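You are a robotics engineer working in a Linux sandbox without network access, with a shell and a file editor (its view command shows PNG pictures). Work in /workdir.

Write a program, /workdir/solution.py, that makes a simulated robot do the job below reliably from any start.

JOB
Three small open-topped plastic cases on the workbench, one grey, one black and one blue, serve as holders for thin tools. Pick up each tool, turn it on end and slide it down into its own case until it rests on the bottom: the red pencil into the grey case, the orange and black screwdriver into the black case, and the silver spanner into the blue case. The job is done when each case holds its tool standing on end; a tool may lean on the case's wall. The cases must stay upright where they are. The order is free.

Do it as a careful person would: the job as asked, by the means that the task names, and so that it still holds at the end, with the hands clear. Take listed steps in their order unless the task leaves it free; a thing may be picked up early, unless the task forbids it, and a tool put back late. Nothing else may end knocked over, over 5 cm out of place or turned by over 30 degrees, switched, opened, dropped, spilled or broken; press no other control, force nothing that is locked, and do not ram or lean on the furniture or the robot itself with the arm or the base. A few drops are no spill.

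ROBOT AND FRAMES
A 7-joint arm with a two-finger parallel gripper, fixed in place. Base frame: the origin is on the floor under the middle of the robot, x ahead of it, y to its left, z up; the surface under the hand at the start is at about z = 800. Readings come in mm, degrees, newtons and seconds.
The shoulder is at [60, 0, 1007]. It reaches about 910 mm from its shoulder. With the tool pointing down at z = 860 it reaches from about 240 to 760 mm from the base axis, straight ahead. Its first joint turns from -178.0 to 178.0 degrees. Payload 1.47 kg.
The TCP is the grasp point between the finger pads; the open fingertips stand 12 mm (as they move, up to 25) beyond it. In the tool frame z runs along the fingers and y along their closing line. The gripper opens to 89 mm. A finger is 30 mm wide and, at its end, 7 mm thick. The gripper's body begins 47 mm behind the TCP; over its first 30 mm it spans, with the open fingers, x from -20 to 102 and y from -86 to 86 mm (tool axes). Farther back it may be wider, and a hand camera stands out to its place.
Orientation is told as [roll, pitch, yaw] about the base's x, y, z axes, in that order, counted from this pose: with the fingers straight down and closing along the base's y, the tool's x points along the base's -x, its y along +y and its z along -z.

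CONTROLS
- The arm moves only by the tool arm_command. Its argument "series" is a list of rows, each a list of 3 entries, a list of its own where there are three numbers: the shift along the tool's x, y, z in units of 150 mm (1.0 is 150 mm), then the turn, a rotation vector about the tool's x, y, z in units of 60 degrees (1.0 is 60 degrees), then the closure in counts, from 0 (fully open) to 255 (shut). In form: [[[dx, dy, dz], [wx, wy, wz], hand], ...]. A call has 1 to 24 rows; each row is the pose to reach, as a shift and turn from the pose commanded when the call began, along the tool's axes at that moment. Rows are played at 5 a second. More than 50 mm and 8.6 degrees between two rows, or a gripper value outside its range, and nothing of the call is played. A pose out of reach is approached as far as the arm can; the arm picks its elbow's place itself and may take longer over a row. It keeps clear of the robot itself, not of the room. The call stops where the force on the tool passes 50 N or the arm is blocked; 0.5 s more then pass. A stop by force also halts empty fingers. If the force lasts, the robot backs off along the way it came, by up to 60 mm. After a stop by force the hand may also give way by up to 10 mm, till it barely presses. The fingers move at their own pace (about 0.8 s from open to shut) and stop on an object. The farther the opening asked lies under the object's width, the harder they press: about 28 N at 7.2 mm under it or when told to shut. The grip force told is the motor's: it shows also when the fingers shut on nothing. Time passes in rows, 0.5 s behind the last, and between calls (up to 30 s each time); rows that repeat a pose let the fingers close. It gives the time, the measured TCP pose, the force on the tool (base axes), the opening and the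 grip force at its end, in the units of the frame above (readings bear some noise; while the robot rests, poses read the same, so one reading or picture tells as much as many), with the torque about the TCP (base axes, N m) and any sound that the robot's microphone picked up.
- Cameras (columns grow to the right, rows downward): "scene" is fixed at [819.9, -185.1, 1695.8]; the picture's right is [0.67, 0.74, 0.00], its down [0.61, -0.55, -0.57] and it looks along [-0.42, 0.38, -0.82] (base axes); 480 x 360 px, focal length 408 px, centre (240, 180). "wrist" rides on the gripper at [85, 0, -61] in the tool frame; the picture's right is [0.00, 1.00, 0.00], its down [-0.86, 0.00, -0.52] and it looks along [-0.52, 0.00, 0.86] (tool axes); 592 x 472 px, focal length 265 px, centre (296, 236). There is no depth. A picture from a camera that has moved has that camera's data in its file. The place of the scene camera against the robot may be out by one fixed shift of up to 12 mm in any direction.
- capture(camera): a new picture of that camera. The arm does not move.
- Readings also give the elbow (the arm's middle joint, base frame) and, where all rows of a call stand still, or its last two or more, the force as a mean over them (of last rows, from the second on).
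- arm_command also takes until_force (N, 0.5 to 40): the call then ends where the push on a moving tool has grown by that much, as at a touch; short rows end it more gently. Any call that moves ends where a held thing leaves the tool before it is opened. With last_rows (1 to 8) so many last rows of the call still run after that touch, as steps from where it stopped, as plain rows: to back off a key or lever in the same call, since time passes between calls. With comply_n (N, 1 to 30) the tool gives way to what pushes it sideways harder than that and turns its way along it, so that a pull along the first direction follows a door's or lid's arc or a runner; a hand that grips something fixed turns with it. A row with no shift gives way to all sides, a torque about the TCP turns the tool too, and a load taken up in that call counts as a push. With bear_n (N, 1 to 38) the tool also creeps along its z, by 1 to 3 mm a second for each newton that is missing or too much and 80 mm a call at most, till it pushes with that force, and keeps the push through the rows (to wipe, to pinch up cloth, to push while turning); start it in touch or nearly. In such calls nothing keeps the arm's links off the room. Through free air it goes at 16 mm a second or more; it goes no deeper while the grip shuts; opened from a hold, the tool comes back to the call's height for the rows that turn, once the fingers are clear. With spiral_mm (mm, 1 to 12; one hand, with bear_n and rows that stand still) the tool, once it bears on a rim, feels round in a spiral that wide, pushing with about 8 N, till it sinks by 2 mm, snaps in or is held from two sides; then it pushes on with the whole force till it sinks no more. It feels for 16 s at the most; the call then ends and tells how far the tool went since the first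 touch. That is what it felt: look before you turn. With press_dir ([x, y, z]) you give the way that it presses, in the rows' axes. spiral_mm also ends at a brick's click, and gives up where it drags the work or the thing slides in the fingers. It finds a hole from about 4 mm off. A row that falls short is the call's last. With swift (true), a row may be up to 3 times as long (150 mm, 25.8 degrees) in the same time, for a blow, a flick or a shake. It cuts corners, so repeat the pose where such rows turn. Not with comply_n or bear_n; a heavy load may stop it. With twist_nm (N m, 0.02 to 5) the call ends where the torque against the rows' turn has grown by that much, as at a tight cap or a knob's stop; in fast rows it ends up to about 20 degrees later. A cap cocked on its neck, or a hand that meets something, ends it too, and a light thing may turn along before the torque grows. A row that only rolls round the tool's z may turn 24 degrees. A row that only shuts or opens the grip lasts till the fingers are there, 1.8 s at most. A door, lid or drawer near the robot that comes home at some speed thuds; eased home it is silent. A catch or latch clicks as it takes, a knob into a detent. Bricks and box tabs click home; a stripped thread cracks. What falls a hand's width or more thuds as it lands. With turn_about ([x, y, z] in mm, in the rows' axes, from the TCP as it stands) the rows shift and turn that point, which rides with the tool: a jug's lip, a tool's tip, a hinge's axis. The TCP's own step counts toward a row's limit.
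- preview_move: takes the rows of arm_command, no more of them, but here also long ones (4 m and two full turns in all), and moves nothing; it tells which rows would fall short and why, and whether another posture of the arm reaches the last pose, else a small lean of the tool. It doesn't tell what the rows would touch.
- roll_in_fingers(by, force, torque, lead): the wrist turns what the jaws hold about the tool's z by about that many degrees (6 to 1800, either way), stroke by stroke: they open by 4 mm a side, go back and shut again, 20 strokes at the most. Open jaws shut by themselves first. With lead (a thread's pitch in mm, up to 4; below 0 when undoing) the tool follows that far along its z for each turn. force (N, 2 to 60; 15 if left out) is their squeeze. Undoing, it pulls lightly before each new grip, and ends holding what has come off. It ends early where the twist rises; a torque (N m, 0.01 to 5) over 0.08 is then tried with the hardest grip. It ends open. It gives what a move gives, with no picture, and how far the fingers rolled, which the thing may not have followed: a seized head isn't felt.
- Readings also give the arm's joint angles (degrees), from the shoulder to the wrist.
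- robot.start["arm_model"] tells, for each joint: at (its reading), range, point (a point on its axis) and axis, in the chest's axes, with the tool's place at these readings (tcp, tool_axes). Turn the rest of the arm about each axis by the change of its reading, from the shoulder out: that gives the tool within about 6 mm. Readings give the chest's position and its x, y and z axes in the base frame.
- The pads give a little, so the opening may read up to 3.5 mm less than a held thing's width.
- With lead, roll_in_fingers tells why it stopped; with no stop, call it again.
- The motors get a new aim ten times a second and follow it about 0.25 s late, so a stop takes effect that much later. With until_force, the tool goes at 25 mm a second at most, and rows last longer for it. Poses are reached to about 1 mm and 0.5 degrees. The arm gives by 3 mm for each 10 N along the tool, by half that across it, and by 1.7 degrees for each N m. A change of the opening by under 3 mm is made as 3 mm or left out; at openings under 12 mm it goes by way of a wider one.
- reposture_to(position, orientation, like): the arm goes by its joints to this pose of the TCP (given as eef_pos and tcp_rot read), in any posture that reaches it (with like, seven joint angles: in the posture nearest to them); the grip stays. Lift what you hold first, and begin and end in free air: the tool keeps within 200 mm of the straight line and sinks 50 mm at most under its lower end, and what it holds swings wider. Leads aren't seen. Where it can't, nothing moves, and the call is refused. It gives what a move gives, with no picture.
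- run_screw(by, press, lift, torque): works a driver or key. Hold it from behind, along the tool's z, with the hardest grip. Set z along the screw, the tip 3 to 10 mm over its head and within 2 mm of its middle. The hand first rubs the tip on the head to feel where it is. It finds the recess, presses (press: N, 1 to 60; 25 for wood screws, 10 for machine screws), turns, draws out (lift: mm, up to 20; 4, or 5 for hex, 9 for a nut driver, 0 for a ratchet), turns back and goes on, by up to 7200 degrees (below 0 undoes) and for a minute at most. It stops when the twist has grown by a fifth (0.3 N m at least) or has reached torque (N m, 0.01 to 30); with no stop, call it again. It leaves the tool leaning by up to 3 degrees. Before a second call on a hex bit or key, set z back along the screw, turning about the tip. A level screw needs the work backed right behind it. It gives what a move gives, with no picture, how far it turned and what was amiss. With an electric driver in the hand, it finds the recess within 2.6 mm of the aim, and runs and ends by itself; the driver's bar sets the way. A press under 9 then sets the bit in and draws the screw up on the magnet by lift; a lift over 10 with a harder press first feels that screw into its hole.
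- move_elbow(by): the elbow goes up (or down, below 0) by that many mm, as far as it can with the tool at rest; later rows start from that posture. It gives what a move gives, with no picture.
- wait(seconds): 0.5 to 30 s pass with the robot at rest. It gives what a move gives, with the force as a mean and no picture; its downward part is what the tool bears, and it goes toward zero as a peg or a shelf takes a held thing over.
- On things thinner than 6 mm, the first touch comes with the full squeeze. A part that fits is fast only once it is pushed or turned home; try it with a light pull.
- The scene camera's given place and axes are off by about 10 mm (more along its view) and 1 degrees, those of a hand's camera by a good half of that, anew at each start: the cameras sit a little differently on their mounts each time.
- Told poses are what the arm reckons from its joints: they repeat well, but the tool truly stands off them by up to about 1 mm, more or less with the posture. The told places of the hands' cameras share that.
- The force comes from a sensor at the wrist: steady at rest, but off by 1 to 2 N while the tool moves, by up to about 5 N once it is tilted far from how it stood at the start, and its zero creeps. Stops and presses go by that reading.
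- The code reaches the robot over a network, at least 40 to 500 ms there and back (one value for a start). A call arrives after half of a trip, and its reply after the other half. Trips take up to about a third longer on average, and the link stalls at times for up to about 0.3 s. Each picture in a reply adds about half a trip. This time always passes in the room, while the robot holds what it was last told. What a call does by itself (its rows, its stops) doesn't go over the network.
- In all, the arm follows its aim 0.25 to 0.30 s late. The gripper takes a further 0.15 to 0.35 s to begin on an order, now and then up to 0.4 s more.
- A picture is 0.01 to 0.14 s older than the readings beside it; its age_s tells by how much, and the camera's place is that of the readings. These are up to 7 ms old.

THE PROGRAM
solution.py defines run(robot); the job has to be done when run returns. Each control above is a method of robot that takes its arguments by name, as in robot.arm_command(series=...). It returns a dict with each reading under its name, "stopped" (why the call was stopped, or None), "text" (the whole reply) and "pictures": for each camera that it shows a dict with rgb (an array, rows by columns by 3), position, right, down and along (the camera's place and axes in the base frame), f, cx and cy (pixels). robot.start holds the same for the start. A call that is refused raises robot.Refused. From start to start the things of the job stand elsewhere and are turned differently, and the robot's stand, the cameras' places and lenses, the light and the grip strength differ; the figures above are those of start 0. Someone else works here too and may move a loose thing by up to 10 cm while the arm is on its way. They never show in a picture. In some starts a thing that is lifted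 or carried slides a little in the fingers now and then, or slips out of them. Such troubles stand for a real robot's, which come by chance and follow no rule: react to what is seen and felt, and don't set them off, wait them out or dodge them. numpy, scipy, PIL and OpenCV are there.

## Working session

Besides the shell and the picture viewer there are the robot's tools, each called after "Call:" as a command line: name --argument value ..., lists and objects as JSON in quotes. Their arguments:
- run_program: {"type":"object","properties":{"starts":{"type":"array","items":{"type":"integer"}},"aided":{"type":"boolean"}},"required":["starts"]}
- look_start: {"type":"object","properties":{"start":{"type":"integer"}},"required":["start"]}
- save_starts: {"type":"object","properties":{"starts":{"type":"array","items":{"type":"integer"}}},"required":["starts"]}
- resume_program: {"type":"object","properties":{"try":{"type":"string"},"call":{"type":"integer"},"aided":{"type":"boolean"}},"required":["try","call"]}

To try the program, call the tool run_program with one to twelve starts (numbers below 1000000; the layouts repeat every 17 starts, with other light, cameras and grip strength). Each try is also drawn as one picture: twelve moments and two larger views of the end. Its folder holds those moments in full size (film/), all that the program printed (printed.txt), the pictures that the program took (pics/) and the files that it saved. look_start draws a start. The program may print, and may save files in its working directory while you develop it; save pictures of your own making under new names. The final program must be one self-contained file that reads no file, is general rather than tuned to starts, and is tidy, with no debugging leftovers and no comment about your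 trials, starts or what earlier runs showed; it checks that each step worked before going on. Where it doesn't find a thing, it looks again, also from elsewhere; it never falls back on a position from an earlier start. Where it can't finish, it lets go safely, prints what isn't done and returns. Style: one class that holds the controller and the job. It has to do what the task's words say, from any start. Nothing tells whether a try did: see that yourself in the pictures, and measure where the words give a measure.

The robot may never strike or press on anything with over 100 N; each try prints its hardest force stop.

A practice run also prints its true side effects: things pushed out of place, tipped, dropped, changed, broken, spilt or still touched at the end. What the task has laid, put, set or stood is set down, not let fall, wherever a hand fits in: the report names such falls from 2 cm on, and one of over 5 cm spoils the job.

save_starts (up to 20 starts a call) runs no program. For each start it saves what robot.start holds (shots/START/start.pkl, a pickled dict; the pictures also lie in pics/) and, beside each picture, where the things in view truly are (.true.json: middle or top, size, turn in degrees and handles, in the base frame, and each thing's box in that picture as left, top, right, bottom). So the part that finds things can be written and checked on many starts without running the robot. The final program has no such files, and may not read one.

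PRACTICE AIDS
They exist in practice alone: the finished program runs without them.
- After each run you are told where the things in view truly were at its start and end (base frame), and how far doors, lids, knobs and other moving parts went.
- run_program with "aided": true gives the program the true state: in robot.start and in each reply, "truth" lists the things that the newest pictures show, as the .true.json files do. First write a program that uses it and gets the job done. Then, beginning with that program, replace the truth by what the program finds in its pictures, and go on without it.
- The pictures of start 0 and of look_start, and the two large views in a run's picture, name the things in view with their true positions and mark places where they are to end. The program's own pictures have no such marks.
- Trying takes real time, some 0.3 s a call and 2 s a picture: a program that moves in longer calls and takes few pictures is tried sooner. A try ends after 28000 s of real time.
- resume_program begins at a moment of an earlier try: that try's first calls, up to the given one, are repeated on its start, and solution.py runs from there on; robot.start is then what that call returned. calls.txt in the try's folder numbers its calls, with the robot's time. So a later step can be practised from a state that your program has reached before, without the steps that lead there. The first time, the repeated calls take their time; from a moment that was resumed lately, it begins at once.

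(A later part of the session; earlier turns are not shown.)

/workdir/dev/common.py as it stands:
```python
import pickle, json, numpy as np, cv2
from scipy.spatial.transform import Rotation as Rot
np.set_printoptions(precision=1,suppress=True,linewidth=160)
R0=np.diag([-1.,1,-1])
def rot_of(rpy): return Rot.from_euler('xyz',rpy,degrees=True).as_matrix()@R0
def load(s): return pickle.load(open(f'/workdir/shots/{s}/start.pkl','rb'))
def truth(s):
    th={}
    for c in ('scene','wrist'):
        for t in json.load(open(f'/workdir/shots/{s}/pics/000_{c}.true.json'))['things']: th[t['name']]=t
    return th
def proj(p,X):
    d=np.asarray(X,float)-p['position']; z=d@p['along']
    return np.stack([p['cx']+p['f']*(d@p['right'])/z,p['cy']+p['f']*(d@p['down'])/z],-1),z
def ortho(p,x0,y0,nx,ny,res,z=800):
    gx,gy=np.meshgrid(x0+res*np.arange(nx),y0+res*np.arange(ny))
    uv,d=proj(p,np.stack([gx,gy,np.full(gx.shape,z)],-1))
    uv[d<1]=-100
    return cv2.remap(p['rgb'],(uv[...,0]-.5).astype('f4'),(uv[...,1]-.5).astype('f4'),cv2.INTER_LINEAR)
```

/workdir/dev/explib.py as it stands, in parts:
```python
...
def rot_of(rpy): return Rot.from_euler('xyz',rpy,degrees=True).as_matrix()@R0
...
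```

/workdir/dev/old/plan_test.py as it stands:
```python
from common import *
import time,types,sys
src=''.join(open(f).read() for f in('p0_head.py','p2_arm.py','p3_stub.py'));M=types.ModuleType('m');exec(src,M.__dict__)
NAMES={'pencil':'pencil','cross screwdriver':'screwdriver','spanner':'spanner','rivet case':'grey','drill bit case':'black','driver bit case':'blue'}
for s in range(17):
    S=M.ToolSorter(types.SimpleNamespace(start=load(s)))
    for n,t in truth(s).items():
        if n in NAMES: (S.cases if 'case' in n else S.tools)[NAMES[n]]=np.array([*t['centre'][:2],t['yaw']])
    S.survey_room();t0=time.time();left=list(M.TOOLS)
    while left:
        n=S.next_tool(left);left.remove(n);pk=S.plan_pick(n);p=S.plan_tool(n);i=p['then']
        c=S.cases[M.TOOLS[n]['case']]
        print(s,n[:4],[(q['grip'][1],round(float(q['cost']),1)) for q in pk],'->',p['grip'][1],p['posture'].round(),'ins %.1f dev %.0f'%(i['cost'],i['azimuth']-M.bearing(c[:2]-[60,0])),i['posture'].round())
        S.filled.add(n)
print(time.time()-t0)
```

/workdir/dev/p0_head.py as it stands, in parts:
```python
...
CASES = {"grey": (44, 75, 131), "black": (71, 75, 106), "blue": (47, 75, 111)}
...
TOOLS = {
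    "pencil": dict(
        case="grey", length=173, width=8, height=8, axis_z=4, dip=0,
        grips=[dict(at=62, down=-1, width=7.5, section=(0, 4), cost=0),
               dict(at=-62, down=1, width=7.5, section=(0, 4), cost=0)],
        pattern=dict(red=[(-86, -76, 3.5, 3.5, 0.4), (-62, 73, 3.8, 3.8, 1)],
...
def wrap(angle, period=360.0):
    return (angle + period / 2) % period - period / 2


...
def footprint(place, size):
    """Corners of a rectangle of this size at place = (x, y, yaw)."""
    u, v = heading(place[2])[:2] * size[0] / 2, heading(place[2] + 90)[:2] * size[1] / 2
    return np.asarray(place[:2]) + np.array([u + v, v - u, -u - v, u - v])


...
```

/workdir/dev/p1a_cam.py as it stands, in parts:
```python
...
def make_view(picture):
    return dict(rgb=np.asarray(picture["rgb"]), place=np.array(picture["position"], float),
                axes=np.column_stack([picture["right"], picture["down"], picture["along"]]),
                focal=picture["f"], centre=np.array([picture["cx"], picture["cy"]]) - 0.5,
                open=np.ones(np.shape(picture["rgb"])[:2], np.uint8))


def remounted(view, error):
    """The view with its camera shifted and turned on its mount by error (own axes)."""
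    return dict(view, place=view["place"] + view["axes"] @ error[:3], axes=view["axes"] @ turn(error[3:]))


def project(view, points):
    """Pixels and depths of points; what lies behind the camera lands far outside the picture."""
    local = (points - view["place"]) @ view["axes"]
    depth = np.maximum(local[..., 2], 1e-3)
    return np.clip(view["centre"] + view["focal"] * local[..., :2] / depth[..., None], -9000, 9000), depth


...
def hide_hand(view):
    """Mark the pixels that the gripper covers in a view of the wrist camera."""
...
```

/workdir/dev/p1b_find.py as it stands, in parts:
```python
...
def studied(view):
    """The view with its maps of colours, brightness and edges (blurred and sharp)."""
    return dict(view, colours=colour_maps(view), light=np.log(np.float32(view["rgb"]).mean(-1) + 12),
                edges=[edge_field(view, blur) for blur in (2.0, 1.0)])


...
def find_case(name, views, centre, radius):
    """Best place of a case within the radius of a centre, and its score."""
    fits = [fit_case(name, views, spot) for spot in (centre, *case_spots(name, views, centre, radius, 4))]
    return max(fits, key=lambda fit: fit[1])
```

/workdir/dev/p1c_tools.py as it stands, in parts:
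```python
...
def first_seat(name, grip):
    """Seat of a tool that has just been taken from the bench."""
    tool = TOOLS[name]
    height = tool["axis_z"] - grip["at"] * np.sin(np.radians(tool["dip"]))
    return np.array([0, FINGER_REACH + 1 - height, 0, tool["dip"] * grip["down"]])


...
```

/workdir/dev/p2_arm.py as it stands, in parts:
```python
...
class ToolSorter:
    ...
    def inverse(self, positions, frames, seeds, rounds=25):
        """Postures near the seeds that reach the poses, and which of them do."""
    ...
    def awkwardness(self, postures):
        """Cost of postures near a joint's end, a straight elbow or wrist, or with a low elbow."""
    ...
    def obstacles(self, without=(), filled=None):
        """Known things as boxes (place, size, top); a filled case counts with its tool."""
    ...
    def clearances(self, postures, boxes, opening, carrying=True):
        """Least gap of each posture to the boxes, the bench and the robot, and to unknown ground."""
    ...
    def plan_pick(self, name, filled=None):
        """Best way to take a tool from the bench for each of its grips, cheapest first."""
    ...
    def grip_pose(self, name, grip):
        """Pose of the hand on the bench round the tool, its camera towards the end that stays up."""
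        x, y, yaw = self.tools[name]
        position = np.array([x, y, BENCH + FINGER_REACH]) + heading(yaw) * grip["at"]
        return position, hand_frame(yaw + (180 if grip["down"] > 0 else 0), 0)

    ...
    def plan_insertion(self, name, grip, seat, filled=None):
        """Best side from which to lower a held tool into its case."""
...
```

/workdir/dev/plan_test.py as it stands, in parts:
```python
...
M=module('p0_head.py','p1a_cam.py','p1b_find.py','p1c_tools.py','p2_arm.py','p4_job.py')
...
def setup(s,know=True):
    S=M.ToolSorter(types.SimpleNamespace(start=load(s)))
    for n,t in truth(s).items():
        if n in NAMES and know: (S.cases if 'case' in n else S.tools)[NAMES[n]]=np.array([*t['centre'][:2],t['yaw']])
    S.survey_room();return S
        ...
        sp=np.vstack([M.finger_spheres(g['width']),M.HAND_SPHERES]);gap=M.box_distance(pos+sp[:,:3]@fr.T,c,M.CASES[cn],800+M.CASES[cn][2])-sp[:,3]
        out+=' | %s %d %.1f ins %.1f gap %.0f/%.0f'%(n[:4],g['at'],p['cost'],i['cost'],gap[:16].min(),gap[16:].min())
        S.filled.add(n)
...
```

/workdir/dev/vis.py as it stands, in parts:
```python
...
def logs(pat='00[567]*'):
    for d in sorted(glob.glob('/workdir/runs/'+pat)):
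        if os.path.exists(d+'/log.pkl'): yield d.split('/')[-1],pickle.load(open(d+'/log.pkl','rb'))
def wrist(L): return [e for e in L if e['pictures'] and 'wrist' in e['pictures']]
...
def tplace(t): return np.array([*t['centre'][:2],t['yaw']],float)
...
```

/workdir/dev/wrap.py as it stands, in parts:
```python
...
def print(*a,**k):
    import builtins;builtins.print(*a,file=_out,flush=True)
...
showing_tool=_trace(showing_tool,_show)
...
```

```bash
cd /workdir; sed -n '22,200p' runs/009_start107/dev.txt | sed 's/  */ /g' | cut -c1-150 | grep -v 'seek_case find_case' | head -70
```

```text
 48 case_has_moved find_case black err [ 19.2 -11.4 0.2] 0.77
 57 see_seat trace_held screwdriver 38 seat [-5.4 16.6 -0.3 8.5] 0.54 err [ 2.9 -0.6 2.9] tilt 95 w 5.9
 59 see_seat trace_held screwdriver 38 seat [-5.6 16.6 -0.2 8.4] 0.55 err [ 2.9 -1.1 2.6] tilt 93 w 5.9
 60 case_has_moved find_case black err [ 19.4 -11.8 1.2] 0.77
 69 see_seat trace_held screwdriver 38 seat [-14.8 18.7 0.3 16.2] 0.32 err [-0.2 -0.7 4.7] tilt 103 w 5.9
Setback with the screwdriver: it does not sit in the fingers as it should.
 83 seek_tool find_tool screwdriver err [ 4.2 2.2 -0.6] 0.83
 83 seek_tool trace_tool screwdriver err [-0.7 0.8 -0.5] 0.83
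 86 pick trace_tool screwdriver err [-1.6 0.9 -0.4] 0.78
 92 see_seat trace_held screwdriver 38 seat [ 1.5 13.6 0.9 -1.3] 0.37 err [3.1 1.4 1.7] tilt 0 w 5.9
 ! 93 arm_command 162.7 ['rise', 'pick', 'stow'] ['stopped in row 9: the held thing left the tool; the commanded pose is now the measured one']
Setback with the screwdriver: it slipped out.
 102 seek_tool find_tool screwdriver err [2.2 4.3 0.4] 0.82
 102 seek_tool trace_tool screwdriver err [-1. 1. -0.8] 0.91
 105 pick trace_tool screwdriver err [-2.5 1. -0.5] 0.77
 111 see_seat trace_held screwdriver 38 seat [ 2.1 13.9 0.6 -1.4] 0.41 err [ 3.3 2. -4.9] tilt 157 w 5.9
 113 see_seat trace_held screwdriver 38 seat [ 2.1 13.9 0.7 -1.3] 0.50 err [ 3.6 2.3 -5.1] tilt 157 w 5.9
 118 see_seat trace_held screwdriver 38 seat [-2.3 14.2 -0.1 -0.3] 0.45 err [ 2.3 -0.2 -4.7] tilt 94 w 5.9
 119 case_has_moved find_case black err [ 19.3 -11.7 1. ] 0.74
 128 see_seat trace_held screwdriver 38 seat [-5.8 16. 0.2 7.2] 0.50 err [ 2.1 -0.3 -6.3] tilt 86 w 5.9
 130 see_seat trace_held screwdriver 38 seat [-5.8 16.5 -0.3 7. ] 0.52 err [ 1.5 -0.3 -5.6] tilt 93 w 5.9
 131 case_has_moved find_case black err [ 19.4 -11.6 0.8] 0.77
 ! 135 reposture_to 224.1 ['follow', '<genexpr>', 'travel'] ['stopped: the held thing left the tool; the commanded pose is now the measured one']
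Setback with the screwdriver: no place to look from.
 148 seek_tool find_tool spanner err [1.1 1. 0.8] 0.90
 148 seek_tool trace_tool spanner err [0.6 1. 0.7] 1.21
 151 pick trace_tool spanner err [-0.2 1. 0.4] 0.92
 157 see_seat trace_held spanner -46 seat [-0.1 22.1 1.3 0.1] 0.80 err [-1. 0.3 0.6] tilt 1 w 13.5
 ! 158 arm_command 260.3 ['rise', 'pick', 'stow'] ['stopped in row 9: the held thing left the tool; the commanded pose is now the measured one']
Setback with the spanner: it slipped out.
 167 seek_tool find_tool spanner err [ 18.5 -21.3 117.2] 0.38
 169 seek_tool find_tool spanner err [-145.7 63.4 -117. ] 0.46
 169 seek_tool trace_tool spanner err [-150.2 50.5 -120. ] 0.10
 170 <lambda> find_tool spanner err [601.9 501.4 163.8] 0.61
Setback with the spanner: no place to look from.
 179 seek_tool find_tool spanner err [-160.8 202.6 -3. ] 0.21
 181 seek_tool find_tool spanner err [-172.5 135.2 -82.8] 0.22
 182 <lambda> find_tool spanner err [-167.1 -192.1 -70.4] 0.57
 185 seek_tool find_tool spanner err [-168.4 -303. 98. ] 0.56
 185 seek_tool trace_tool spanner err [-170.8 -298.1 98. ] 0.28
 187 seek_tool find_tool spanner err [-101.7 -419.8 -82.8] 0.51
 187 seek_tool trace_tool spanner err [ -96.7 -434.7 -84.8] 0.22
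 196 <lambda> find_tool spanner err [ 478.3 -152.3 27.2] 0.50
 203 seek_tool find_tool spanner err [576.7 -62.5 26.4] 0.65
 203 seek_tool trace_tool spanner err [568.1 -68.8 28.2] 0.23
 208 seek_tool find_tool spanner err [552.2 -83.1 23.8] 0.58
 208 seek_tool trace_tool spanner err [555.5 -86.6 17.2] 0.36
 222 <lambda> find_tool spanner err [428.2 74.1 92.2] 0.57
 226 seek_tool find_tool spanner err [524.1 70.8 -89.4] 0.37
 231 seek_tool find_tool spanner err [523.2 70.4 -88.6] 0.36
Setback with the spanner: it was not found on the bench.
 239 seek_tool find_tool pencil err [-0.1 -1.1 -0.4] 0.92
 239 seek_tool trace_tool pencil err [ 0.1 0.1 -0.1] 0.58
 243 pick trace_tool pencil err [-2.4 0.2 -0.2] 0.64
 249 see_seat trace_held pencil -62 seat [ 1.4 20.1 0.9 -0.7] 0.66 err [ 3.8 0.9 -1.9] tilt 1 w 7.6
 251 see_seat trace_held pencil -62 seat [ 2. 19.4 0.8 0.2] 0.80 err [ 3.9 1.2 -1.8] tilt 1 w 7.6
 257 see_seat trace_held pencil -62 seat [ 1.7 19.4 0.5 0.2] 0.77 err [ 4.3 0.3 -2.1] tilt 90 w 7.6
 258 case_has_moved find_case grey err [0.5 1.5 2.6] 0.74
 261 insert foot_height 7.6
 269 stands_in_case showing_tool pencil 84 tilt 84 z [804.0, 975.0]
 274 seek_tool find_tool screwdriver err [-156.3 -110.8 -148.2] 0.58
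 274 seek_tool trace_tool screwdriver err [-160.2 -116.7 -154.9] 0.20
 276 seek_tool find_tool screwdriver err [-256.5 -58.7 28.4] 0.59
 276 seek_tool trace_tool screwdriver err [-245.4 -55. 22.2] 0.25
 277 <lambda> find_tool screwdriver err [ 101.6 -91.7 -162.2] 0.58
 279 seek_tool find_tool screwdriver err [-1.3 4.7 1.8] 0.83
 279 seek_tool trace_tool screwdriver err [ 0.7 -0.5 0.6] 0.90
 281 seek_tool find_tool screwdriver err [0.4 2.3 2.6] 0.85
 281 seek_tool trace_tool screwdriver err [1.1 0.7 1.7] 0.94
Setback with the screwdriver: there is no room to take it.
```

View /workdir/runs/009_start107/film.png

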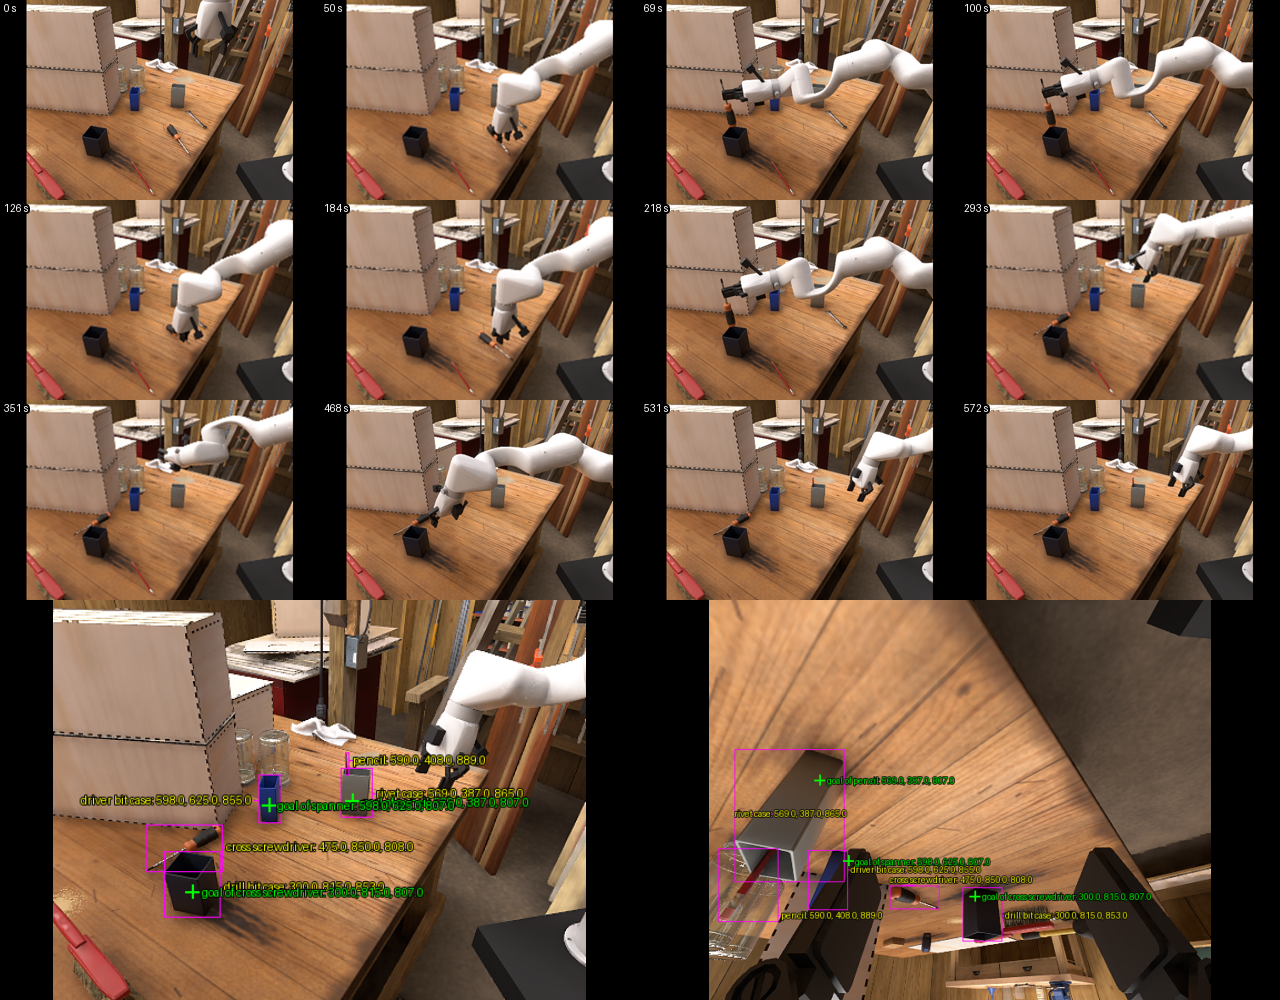

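```bash
cd /workdir/dev; cat > d3.py <<'E'
from vis import *
for name,L in logs('00[6-9]*'):
    for i,e in enumerate(L):
        if e.get('stopped') and 'left the tool' in e['stopped']:
            j=i
            while L[j-1]['state']['gripper_width']<40 and L[j-1]['state']['gripper_force']>5: j-=1
            h=e['held'];n=h and h['name']
            after=[x['truth'][n] for x in L[i:] if n in x['truth']]
            p=np.array(e['state']['eef_pos'])
            print(name,e['n'],n,h and h['grip']['at'],e['stack'][1:3],'t %.1f'%(e['state']['time']-L[j]['state']['time']),'tcp',p,'pick',L[j]['state']['eef_pos'],'land',after and (after[0]['centre'],after[0]['tilt']), after and 'd %.0f'%np.linalg.norm(p[:2]-after[0]['centre'][:2]))
E
python d3.py; ls ../runs/009_start105/pics | sed -n '20,60p' | grep png | tr '\n' ' '; sed -n '38,100p' ../runs/009_start105/dev.txt | sed 's/  */ /g' | cut -c1-130 | grep -v 'seek_case find_case' | head -40
```

```text
025_wrist.png 032_wrist.png 035_wrist.png 043_wrist.png 044_scene.png 059_wrist.png 061_wrist.png 064_wrist.png 070_wrist.png 078_wrist.png 080_wrist.png 089_wrist.png 091_wrist.png 094_wrist.png 098_wrist.png 100_wrist.png 102_wrist.png 114_wrist.png 116_wrist.png 119_wrist.png 120_scene.png Setback with the screwdriver: the fingers missed it.
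 93 seek_tool find_tool screwdriver err [-107.9 18.4 -174.4] 0.68
 93 seek_tool trace_tool screwdriver err [-111.8 11.2 -168.2] 0.30
 95 seek_tool find_tool screwdriver err [-105.6 20. -176.2] 0.69
 95 seek_tool trace_tool screwdriver err [-103.2 23.7 178.7] 0.32
 96 <lambda> find_tool screwdriver err [-1.4 4.7 -4.4] 0.74
 98 seek_tool find_tool screwdriver err [-113.3 20.4 -175.2] 0.71
 98 seek_tool trace_tool screwdriver err [-106.5 25.9 178.5] 0.35
 100 seek_tool find_tool screwdriver err [-111.3 19.3 -174.4] 0.70
 100 seek_tool trace_tool screwdriver err [-112.1 22.6 -178. ] 0.30
 109 <lambda> find_tool screwdriver err [-1.6 -0.3 0.6] 0.77
 111 seek_tool find_tool screwdriver err [-112.3 22.2 -177. ] 0.72
 111 seek_tool trace_tool screwdriver err [-107.3 24.1 179.8] 0.37
 113 seek_tool find_tool screwdriver err [-111.4 22.1 -177. ] 0.70
 113 seek_tool trace_tool screwdriver err [-115.2 16.4 -172.2] 0.35
 116 pick trace_tool screwdriver err [-101.9 15.8 -177.3] 0.35
 118 pick trace_tool screwdriver err [-99. 26.1 175. ] 0.37
 120 pick trace_tool screwdriver err [-99.3 24.9 177. ] 0.36
Setback with the screwdriver: the fingers missed it.
 133 seek_tool find_tool spanner err [-1. -1. 1.2] 0.86
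 133 seek_tool trace_tool spanner err [-0.7 -0.3 0.9] 0.93
 138 pick trace_tool spanner err [-0.3 -1.1 0.6] 1.06
Setback with the spanner: the fingers missed it.
 150 seek_tool find_tool spanner err [-0.6 -0.8 -0.2] 0.90
 150 seek_tool trace_tool spanner err [-1.1 -1. 0.4] 1.00
 152 seek_tool find_tool spanner err [-1.6 -0.6 -0.2] 0.91
 152 seek_tool trace_tool spanner err [-1. -0.3 -0.1] 1.20
 156 pick trace_tool spanner err [-0.6 -1.1 -0.3] 1.08
 162 see_seat trace_held spanner -46 seat [ 1.2 21.9 0.7 -0.6] 0.67 err [0.9 0.4 0.2] tilt 1 w 13.5
 164 see_seat trace_held spanner -46 seat [-1.4 21.5 -0.9 0.2] 0.64 err [-1.4 -1.1 0.5] tilt 1 w 13.5
 169 see_seat trace_held spanner -46 seat [-0.4 20. 1.3 3.2] 0.54 err [-0.1 -0.3 0.6] tilt 91 w 13.5
 170 case_has_moved find_case blue err [-1.1 -2. -0.5] 0.89
 173 insert foot_height 1.1
 181 stands_in_case showing_tool spanner 814 tilt 82 z [803.0, 978.0]
 185 seek_tool find_tool screwdriver err [-108.2 20.4 -176.2] 0.70
 185 seek_tool trace_tool screwdriver err [-110. 13.4 -172.6] 0.36
 190 pick trace_tool screwdriver err [-102.1 15.8 -177.2] 0.36
 192 pick trace_tool screwdriver err [-99.2 26.3 174.8] 0.37
 194 pick trace_tool screwdriver err [-99.4 25.6 175.4] 0.37
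Setback with the screwdriver: the fingers missed it.Traceback (most recent call last):
  File "/workdir/dev/d3.py", line 10, in <module>
    print(name,e['n'],n,h and h['grip']['at'],e['stack'][1:3],'t %.1f'%(e['state']['time']-L[j]['state']['time']),'tcp',p,'pick',L[j]['state']['eef_pos'],'land',after and (after[0]['centre'],after[0]['tilt']), after and 'd %.0f'%np.linalg.norm(p[:2]-after[0]['centre'][:2]))
                              ~~~~~~~~~^^^^^^
TypeError: tuple indices must be integers or slices, not str
```

```bash
cd /workdir/dev; sed -i "s/h=e\['held'\];n=h and h\['name'\]/h=e['held'];h=dict(name=h[0],grip=h[1]) if isinstance(h,tuple) else h;n=h and h['name']/" d3.py; python d3.py; python - <<'E'
from vis import *
L=pickle.load(open('/workdir/runs/009_start105/log.pkl','rb'))
ims=[L[i]['pictures']['wrist']['rgb'] for i in (72,74,77,81)]
cv2.imwrite('/workdir/view/a.png',np.vstack([np.hstack(ims[:2]),np.hstack(ims[2:])])[...,::-1])
print(L[72]['truth']['screwdriver'])
E
```

```text
{'name': 'cross screwdriver', 'centre': [469.0, 130.0, 815.0], 'size': [204.0, 34.0, 31.0], 'yaw': -13.0, 'tilt': 0, 'foot_top_z': [800.0, 831.0], 'handles': [[414.0, 142.0, 815.0]]}Traceback (most recent call last):
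  File "/workdir/dev/d3.py", line 10, in <module>
    print(name,e['n'],n,h and h['grip']['at'],e['stack'][1:3],'t %.1f'%(e['state']['time']-L[j]['state']['time']),'tcp',p,'pick',L[j]['state']['eef_pos'],'land',after and (after[0]['centre'],after[0]['tilt']), after and 'd %.0f'%np.linalg.norm(p[:2]-after[0]['centre'][:2]))
                              ~~~~~~~~~^^^^^^
TypeError: tuple indices must be integers or slices, not str
```

View /workdir/view/a.png

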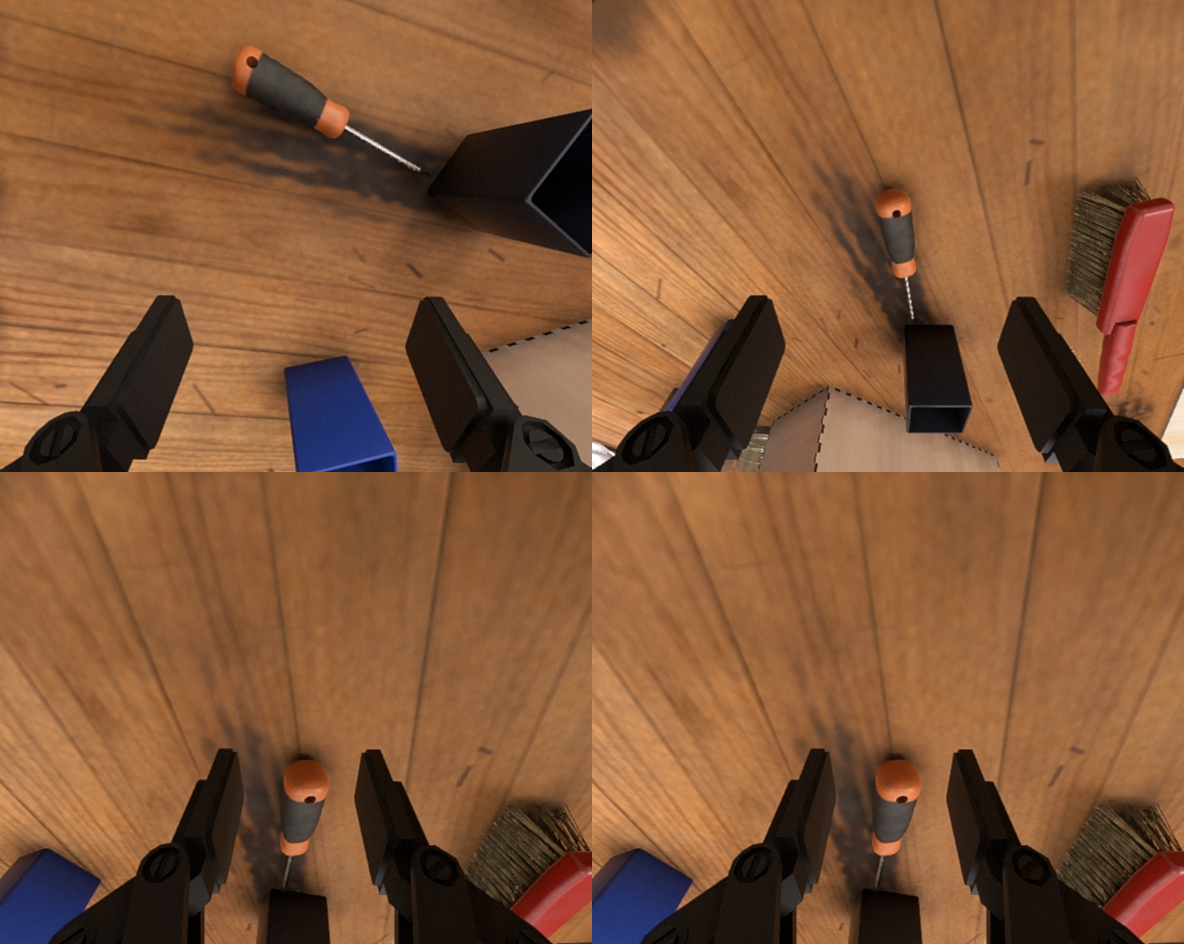

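```bash
cd /workdir/dev; sed -i "s/h=dict(name=h\[0\],grip=h\[1\]) if isinstance(h,tuple) else h/h=dict(name=h[0],grip=dict(at=h[1]) if not isinstance(h[1],dict) else h[1]) if isinstance(h,(tuple,list)) else h/; s/h and h\['grip'\]\['at'\],//" d3.py; python d3.py; python - <<'E'
from vis import *
import re,collections
D=collections.defaultdict(list)
for f in glob.glob('/workdir/runs/00[89]*/dev.txt'):
    for l in open(f):
        m=re.search(r'(\S+) (find_tool|trace_tool) (\w+) err \[(.*?)\] (-?[\d.]+)',l)
        if m:
            e=np.abs(np.array(m[4].split(),float));D[m[2],m[1],m[3],bool(e.max()<9)].append(float(m[5]))
        m=re.search(r'trace_held (\w+) (-?\d+) seat \[.*?\] (-?[\d.]+)',l)
        if m: D['held',m[1],m[2],True].append(float(m[3]))
for k in sorted(D): v=np.sort(D[k]);print(k,len(v),(v[:5] if k[3] else v[-4:]).tolist(),np.median(v).round(2))
L=pickle.load(open('/workdir/runs/009_start107/log.pkl','rb'))
ims=[L[i]['pictures']['wrist']['rgb'][150:,100:500] for i in (27,29,45,69)]
cv2.imwrite('/workdir/view/a.png',np.vstack([np.hstack(ims[:2]),np.hstack(ims[2:])])[...,::-1])
E
```

```text
006_start7 22 spanner ['rise', 'work'] t 1.8 tcp [ 455.8 -297.2  894.3] pick [456.3, -297.3, 825.7] land ([428.0, -321.0, 804.0], 1) d 37
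006_start7 138 screwdriver ['follow', '<genexpr>'] t 11.3 tcp [ 543.5  -80.  1043.2] pick [513.1, -6.8, 826.4] land ([659.0, -86.0, 815.0], 23) d 116
007_start8 105 spanner ['rise', 'work'] t 2.0 tcp [516.8  23.9 885. ] pick [517.5, 23.8, 825.4] land ([529.0, -18.0, 804.0], 1) d 44
009_start105 65 screwdriver ['follow', '<genexpr>'] t 9.6 tcp [ 438.9   79.7 1066.9] pick [365.9, 56.8, 825.8] land ([469.0, 130.0, 815.0], 0) d 59
009_start107 93 screwdriver ['rise', 'pick'] t 2.7 tcp [260.4 452.4 971. ] pick [260.2, 452.9, 826.0] land ([252.0, 485.0, 808.0], 157) d 34
009_start107 135 screwdriver ['follow', '<genexpr>'] t 32.8 tcp [ 416.3  614.8 1096.2] pick [216.9, 466.7, 825.9] land ([475.0, 850.0, 808.0], 173) d 242
009_start107 158 spanner ['rise', 'pick'] t 2.9 tcp [381.  313.9 985.6] pick [380.8, 314.9, 825.6] land ([397.0, 183.0, 12.0], 90) d 132
009_start113 61 spanner ['rise', 'pick'] t 2.6 tcp [524.6 -86.1 960.9] pick [525.5, -86.0, 825.5] land ([526.0, -50.0, 804.0], 1) d 36
('find_tool', '<lambda>', 'pencil', True) 1 [0.9] 0.9
('find_tool', '<lambda>', 'screwdriver', False) 1 [0.58] 0.58
('find_tool', '<lambda>', 'screwdriver', True) 16 [0.7, 0.71, 0.73, 0.73, 0.74] 0.74
('find_tool', '<lambda>', 'spanner', False) 8 [0.61, 0.61, 0.61, 0.62] 0.61
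('find_tool', 'seek_tool', 'pencil', True) 16 [0.76, 0.77, 0.79, 0.84, 0.91] 0.92
('find_tool', 'seek_tool', 'screwdriver', False) 53 [0.72, 0.72, 0.72, 0.73] 0.7
('find_tool', 'seek_tool', 'screwdriver', True) 26 [0.82, 0.82, 0.83, 0.83, 0.83] 0.86
('find_tool', 'seek_tool', 'spanner', False) 18 [0.51, 0.56, 0.58, 0.65] 0.38
('find_tool', 'seek_tool', 'spanner', True) 19 [0.83, 0.83, 0.83, 0.83, 0.84] 0.86
('find_tool', 'survey', 'pencil', True) 14 [0.53, 0.84, 0.84, 0.88, 0.88] 0.9
('find_tool', 'survey', 'screwdriver', True) 14 [0.81, 0.82, 0.83, 0.84, 0.84] 0.84
('find_tool', 'survey', 'spanner', True) 14 [0.84, 0.85, 0.85, 0.85, 0.86] 0.86
('held', 'pencil', '-62', True) 15 [0.64, 0.66, 0.68, 0.69, 0.74] 0.8
('held', 'pencil', '62', True) 27 [0.59, 0.66, 0.68, 0.69, 0.71] 0.81
('held', 'screwdriver', '-52', True) 6 [0.51, 0.53, 0.55, 0.59, 0.63] 0.57
('held', 'screwdriver', '38', True) 46 [0.32, 0.37, 0.38, 0.4, 0.41] 0.5
('held', 'spanner', '-46', True) 13 [0.53, 0.54, 0.56, 0.57, 0.59] 0.61
('held', 'spanner', '40', True) 33 [0.5, 0.51, 0.54, 0.54, 0.54] 0.66
('trace_tool', 'pick', 'pencil', True) 15 [0.48, 0.5, 0.56, 0.6, 0.61] 0.66
('trace_tool', 'pick', 'screwdriver', False) 21 [0.37, 0.37, 0.37, 0.37] 0.36
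('trace_tool', 'pick', 'screwdriver', True) 18 [0.74, 0.74, 0.75, 0.75, 0.76] 0.79
('trace_tool', 'pick', 'spanner', True) 17 [0.63, 0.71, 0.74, 0.77, 0.77] 0.82
('trace_tool', 'seek_tool', 'pencil', True) 16 [0.39, 0.46, 0.58, 0.6, 0.68] 0.7
('trace_tool', 'seek_tool', 'screwdriver', False) 53 [0.37, 0.38, 0.38, 0.4] 0.34
('trace_tool', 'seek_tool', 'screwdriver', True) 26 [0.78, 0.8, 0.83, 0.83, 0.84] 0.91
('trace_tool', 'seek_tool', 'spanner', False) 5 [0.22, 0.23, 0.28, 0.36] 0.23
('trace_tool', 'seek_tool', 'spanner', True) 19 [0.93, 0.94, 0.96, 0.96, 1.0] 1.1
```

View /workdir/view/a.png

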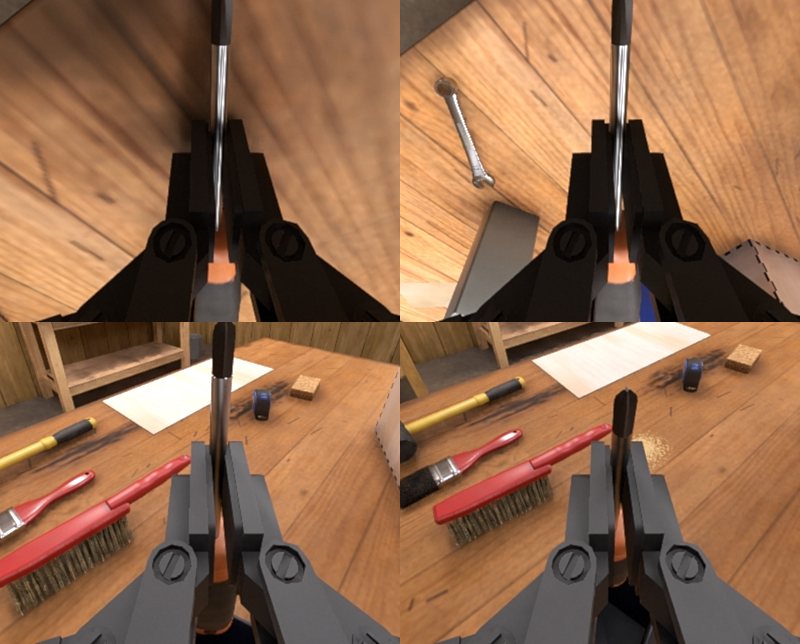

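```bash
cd /workdir/dev; cat > d4.py <<'E'
from plan_test import *
for name,L in logs('00[5-9]*'):
    last={};picked=set()
    for e in L:
        h=e['held']
        if h: picked.add(h['name'] if isinstance(h,dict) else h[0])
        for n,t in e['truth'].items():
            if n in last and n not in picked:
                d=np.linalg.norm(np.subtract(t['centre'],last[n]['centre']))
                if d>8 and t['centre'][2]<870 and abs(t['centre'][2]-last[n]['centre'][2])<3: print(name,n,'d %.0f'%d,'dyaw %.0f'%M.wrap(t['yaw']-last[n]['yaw']),'r %.0f -> %.0f'%tuple(np.hypot(x['centre'][0]-60,x['centre'][1]) for x in (last[n],t)))
            last[n]=t
for s,n in ((0,'pencil'),(2,'pencil'),(4,'screwdriver'),(4,'spanner'),(12,'screwdriver'),(9,'screwdriver')):
    S=setup(s)
    for p in S.plan_pick(n):
        pos,fr=S.grip_pose(n,p['grip']);q=S.inverse(pos,fr,p['posture'])[0]
        print(s,n,p['grip']['at'],'cost %.1f'%p['cost'],'awk',S.awkwardness(q),'gap,ground',*S.clearances(q,S.obstacles([n]),p['opening'],False),'ins %.1f'%S.plan_insertion(n,p['grip'],M.first_seat(n,p['grip']))['cost'])
E
python d4.py
```

```text
005_start0 screwdriver d 75 dyaw 3 r 432 -> 482
005_start0 screwdriver d 8 dyaw 0 r 482 -> 487
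006_start13 screwdriver d 69 dyaw 5 r 543 -> 595
006_start3 screwdriver d 96 dyaw 10 r 333 -> 422
006_start7 blue d 11 dyaw -10 r 558 -> 559
006_start7 black d 13 dyaw 5 r 633 -> 645
007_start11 blue d 21 dyaw -2 r 677 -> 657
007_start34 screwdriver d 69 dyaw -7 r 432 -> 370
008_start6 screwdriver d 87 dyaw 4 r 452 -> 374
009_start102 spanner d 76 dyaw 2 r 487 -> 437
009_start104 screwdriver d 94 dyaw -12 r 432 -> 434
009_start105 spanner d 79 dyaw 18 r 493 -> 547
009_start110 pencil d 79 dyaw -3 r 434 -> 355
009_start111 screwdriver d 99 dyaw 5 r 468 -> 450
0 pencil 62 cost 8.3 awk [0.] gap,ground [57.] [-36.3] ins 0.7
0 pencil -62 cost 8.7 awk [0.] gap,ground [31.4] [-37.2] ins 0.8
2 pencil -62 cost 7.7 awk [0.] gap,ground [43.] [-33.8] ins 0.4
2 pencil 62 cost 1015.4 awk [0.] gap,ground [-9.4] [98.2] ins 0.5
4 screwdriver -52 cost 8.5 awk [0.1] gap,ground [57.] [60.5] ins 0.8
4 screwdriver 38 cost 1010.4 awk [0.] gap,ground [-3.5] [57.6] ins 0.4
4 spanner 40 cost 6.5 awk [0.] gap,ground [5.8] [112.8] ins 0.6
4 spanner -46 cost 1007.3 awk [0.] gap,ground [1.3] [48.9] ins 0.8
12 screwdriver 38 cost 5.9 awk [0.] gap,ground [4.] [32.6] ins 0.4
12 screwdriver -52 cost 8.0 awk [0.] gap,ground [40.4] [139.8] ins 0.3
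9 screwdriver 38 cost 3.8 awk [1.1] gap,ground [57.] [217.] ins 0.2
9 screwdriver -52 cost 8.1 awk [0.] gap,ground [57.] [157.2] ins 0.4
```

```bash
cd /workdir/dev; cat >> vis.py <<'E'
def wview(M,e):
    v=M.remounted(M.make_view(e['pictures']['wrist']),e['err'])
    v['hand']=(np.array(e['state']['eef_pos']),rot_of(e['state']['tcp_rot']),e['state']['gripper_width']);M.hide_hand(v);return M.studied(v)
E
cat > d5.py <<'E'
from plan_test import *
import collections
D=collections.defaultdict(list);ims=collections.defaultdict(list)
for name,L in logs('00[89]*'):
    for e in wrist(L):
        if 'seek_case' not in e['stack'] or e['held']: continue
        v=wview(M,e)
        for n,t in M.TOOLS.items():
            c=t['case']
            if c not in e['truth']: continue
            pl=tplace(e['truth'][c]);size=M.CASES[c]
            px,dep=M.project(v,np.array([*pl[:2],800+size[2]]))
            if np.linalg.norm(px-[296,150])>90 or dep>420: continue
            filled=n in e['truth'] and e['truth'][n]['centre'][2]>870
            col=v['colours'];marks=dict(pencil=col['red'],screwdriver=col['orange'],spanner=1-col['blue'])[n]
            r=[M.showing_tool(n,v,pl)]
            for inset in (0,10):
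                pix,dep=M.project(v,np.array([(*k,800+size[2]) for k in M.footprint(pl,np.subtract(size[:2],inset))]))
                reg=cv2.fillConvexPoly(np.zeros_like(v['open']),cv2.convexHull(np.int32(np.round(pix))),1)
                r.append(cv2.erode(np.uint8(marks>.4)*reg*v['open'],np.ones((2,2),np.uint8)).sum()*(dep.mean()/v['focal'])**2)
            D[n,filled].append(r)
            if filled: x,y=px.astype(int);ims[n].append(cv2.resize(np.pad(v['rgb'],((80,80),(80,80),(0,0)))[y:y+160,x+10:x+150],(140,160)))
for k in sorted(D):
    print(k);print(np.array(D[k]).T.round().astype(int))
cv2.imwrite('/workdir/view/a.png',np.vstack([np.hstack(v[:10]) for v in ims.values()])[...,::-1])
E
python d5.py
```

```text
('pencil', False)
[[ 0  0  0  0  0  0  1  0  0  0  0  0 61  0  0]
 [ 0  0  0  0  0  0  0  0  0  0  0  0  0  0  0]
 [ 0  0  0  0  0  0  0  0  0  0  0  0  0  0  0]]
('pencil', True)
[[222 116  99 242 167  56  76  84 103 113 114 205 113 109]
 [224 118 107 251 138  67  49  63  77 132 125  51 120 129]
 [198  69  66 216 105  45  44  47  62  95  79  25  70  92]]
('screwdriver', False)
[[  0   0  16   0   0   0   0   0   0   0   0   0   0   0   0   0   0   0   0   0   0   0   0  68 153 150   4   2   0  33  33   0  20]
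 [  0   0   0   0   0   0   0   0   0   0   0   0   0   0   0   0   0   0   0   0   0   0   0   0   0   0   0   0   0   0   0   0   0]
 [  0   0   0   0   0   0   0   0   0   0   0   0   0   0   0   0   0   0   0   0   0   0   0   0   0   0   0   0   0   0   0   0   0]]
('screwdriver', True)
[[939 153 158 176 230 812 146 244 141 227 179 157]
 [328 214 219 247 317 156 205 344 196 306 255 236]
 [328 208 219 247 313 156 205 343 194 301 255 236]]
('spanner', False)
[[1018  743 1068  911  786  996 1153 1046  818  897  228  375  971  967  301  968  885 1036 1174 1012 1008  661  514]
 [1159  808 1125 1047 1170 1190 1326 1289 1026 1037  251  441 1064 1032  349 1077  937 1121 1358 1066 1044  683  538]
 [1018  743 1068  911  786  996 1153 1046  818  897  228  375  971  967  301  968  885 1036 1174 1012 1008  661  514]]
('spanner', True)
[[ 666  226  603  836  742  611  805  642  937  757  634  793  809  926]
 [ 874  318  697  874 1197  764  944  897 1116  811  832  882  848 1120]
 [ 666  226  603  836  742  611  805  642  937  757  634  793  809  926]]
```

View /workdir/view/a.png

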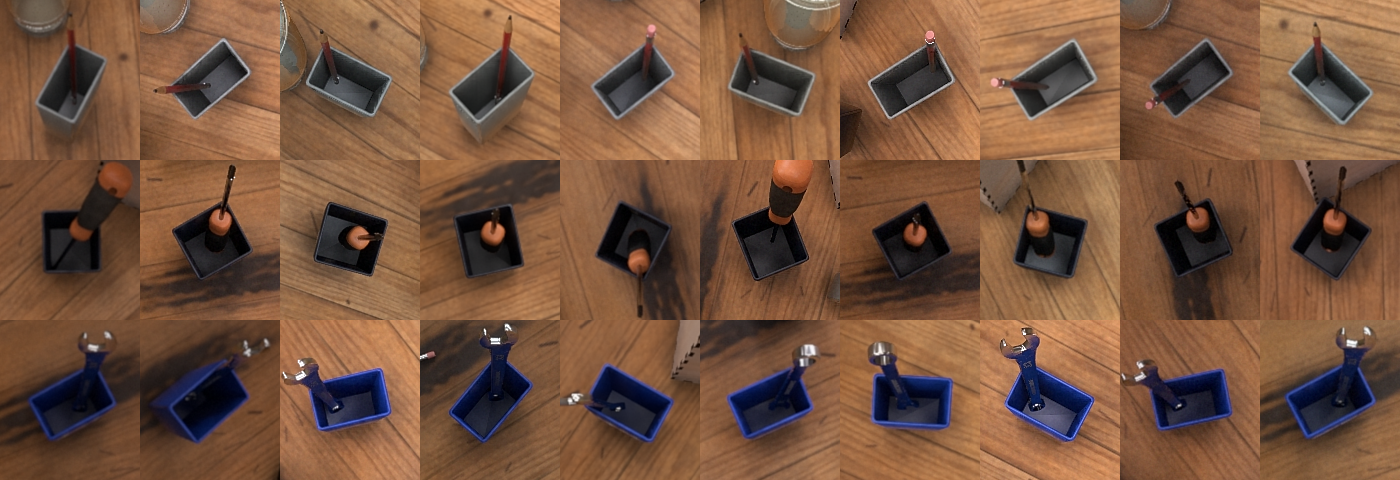

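```bash
cd /workdir/dev; cat > d6.py <<'E'
from plan_test import *
import collections
D=collections.defaultdict(list)
for name,L in logs('00[89]*'):
    for e in wrist(L):
        if 'seek_case' not in e['stack'] or e['held']: continue
        n='spanner';c='blue'
        if c not in e['truth']: continue
        v=wview(M,e)
        pl=tplace(e['truth'][c]);size=M.CASES[c]
        px,dep=M.project(v,np.array([*pl[:2],800+size[2]]))
        if np.linalg.norm(px-[296,150])>90 or dep>420: continue
        pl=M.find_case(c,[v],pl[:2],30)[0]
        filled=n in e['truth'] and e['truth'][n]['centre'][2]>870
        col=v['colours']
        def region(*layers):
            pix,dep=M.project(v,np.array([(*k,800+z) for g,z in layers for k in M.footprint(pl,np.add(size[:2],g))]))
            return cv2.fillConvexPoly(np.zeros_like(v['open']),cv2.convexHull(np.int32(np.round(pix))),1)
        reg=region((0,size[2]),(50,178))*(1-region((10,0),(10,size[2])))
        r=[cv2.erode(np.uint8(m>.4)*reg*v['open'],np.ones((2,2),np.uint8)).sum()*(dep/v['focal'])**2 for m in (col['blue'],col['shiny'],np.maximum(col['blue'],col['shiny']))]
        D[n,filled].append(r)
for k in sorted(D):
    print(k);print(np.array(D[k]).T.round().astype(int))
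E
python d6.py
```

```text
('spanner', False)
[[   0    0    0    0    0    0    0    0    0    0    0    0    0    0    0    0    0    0    0    0   43    0    0]
 [   0    0    0    1  603    0    0    0    0  328 6410 3199  145  397 6126  138    0    0    1  739    0    0    0]
 [   0    0    0    1  603    0    0    0    0  328 6410 3199  145  397 6126  138    0    0    1  739   43    0    0]]
('spanner', True)
[[ 71   0  12  86   0   0   6  99  10  91   0  54  64   0]
 [154 131 118 126 394 256 131  25 118 141  70 417 298  53]
 [225 131 130 212 394 256 137 124 128 232  70 475 362  53]]
```

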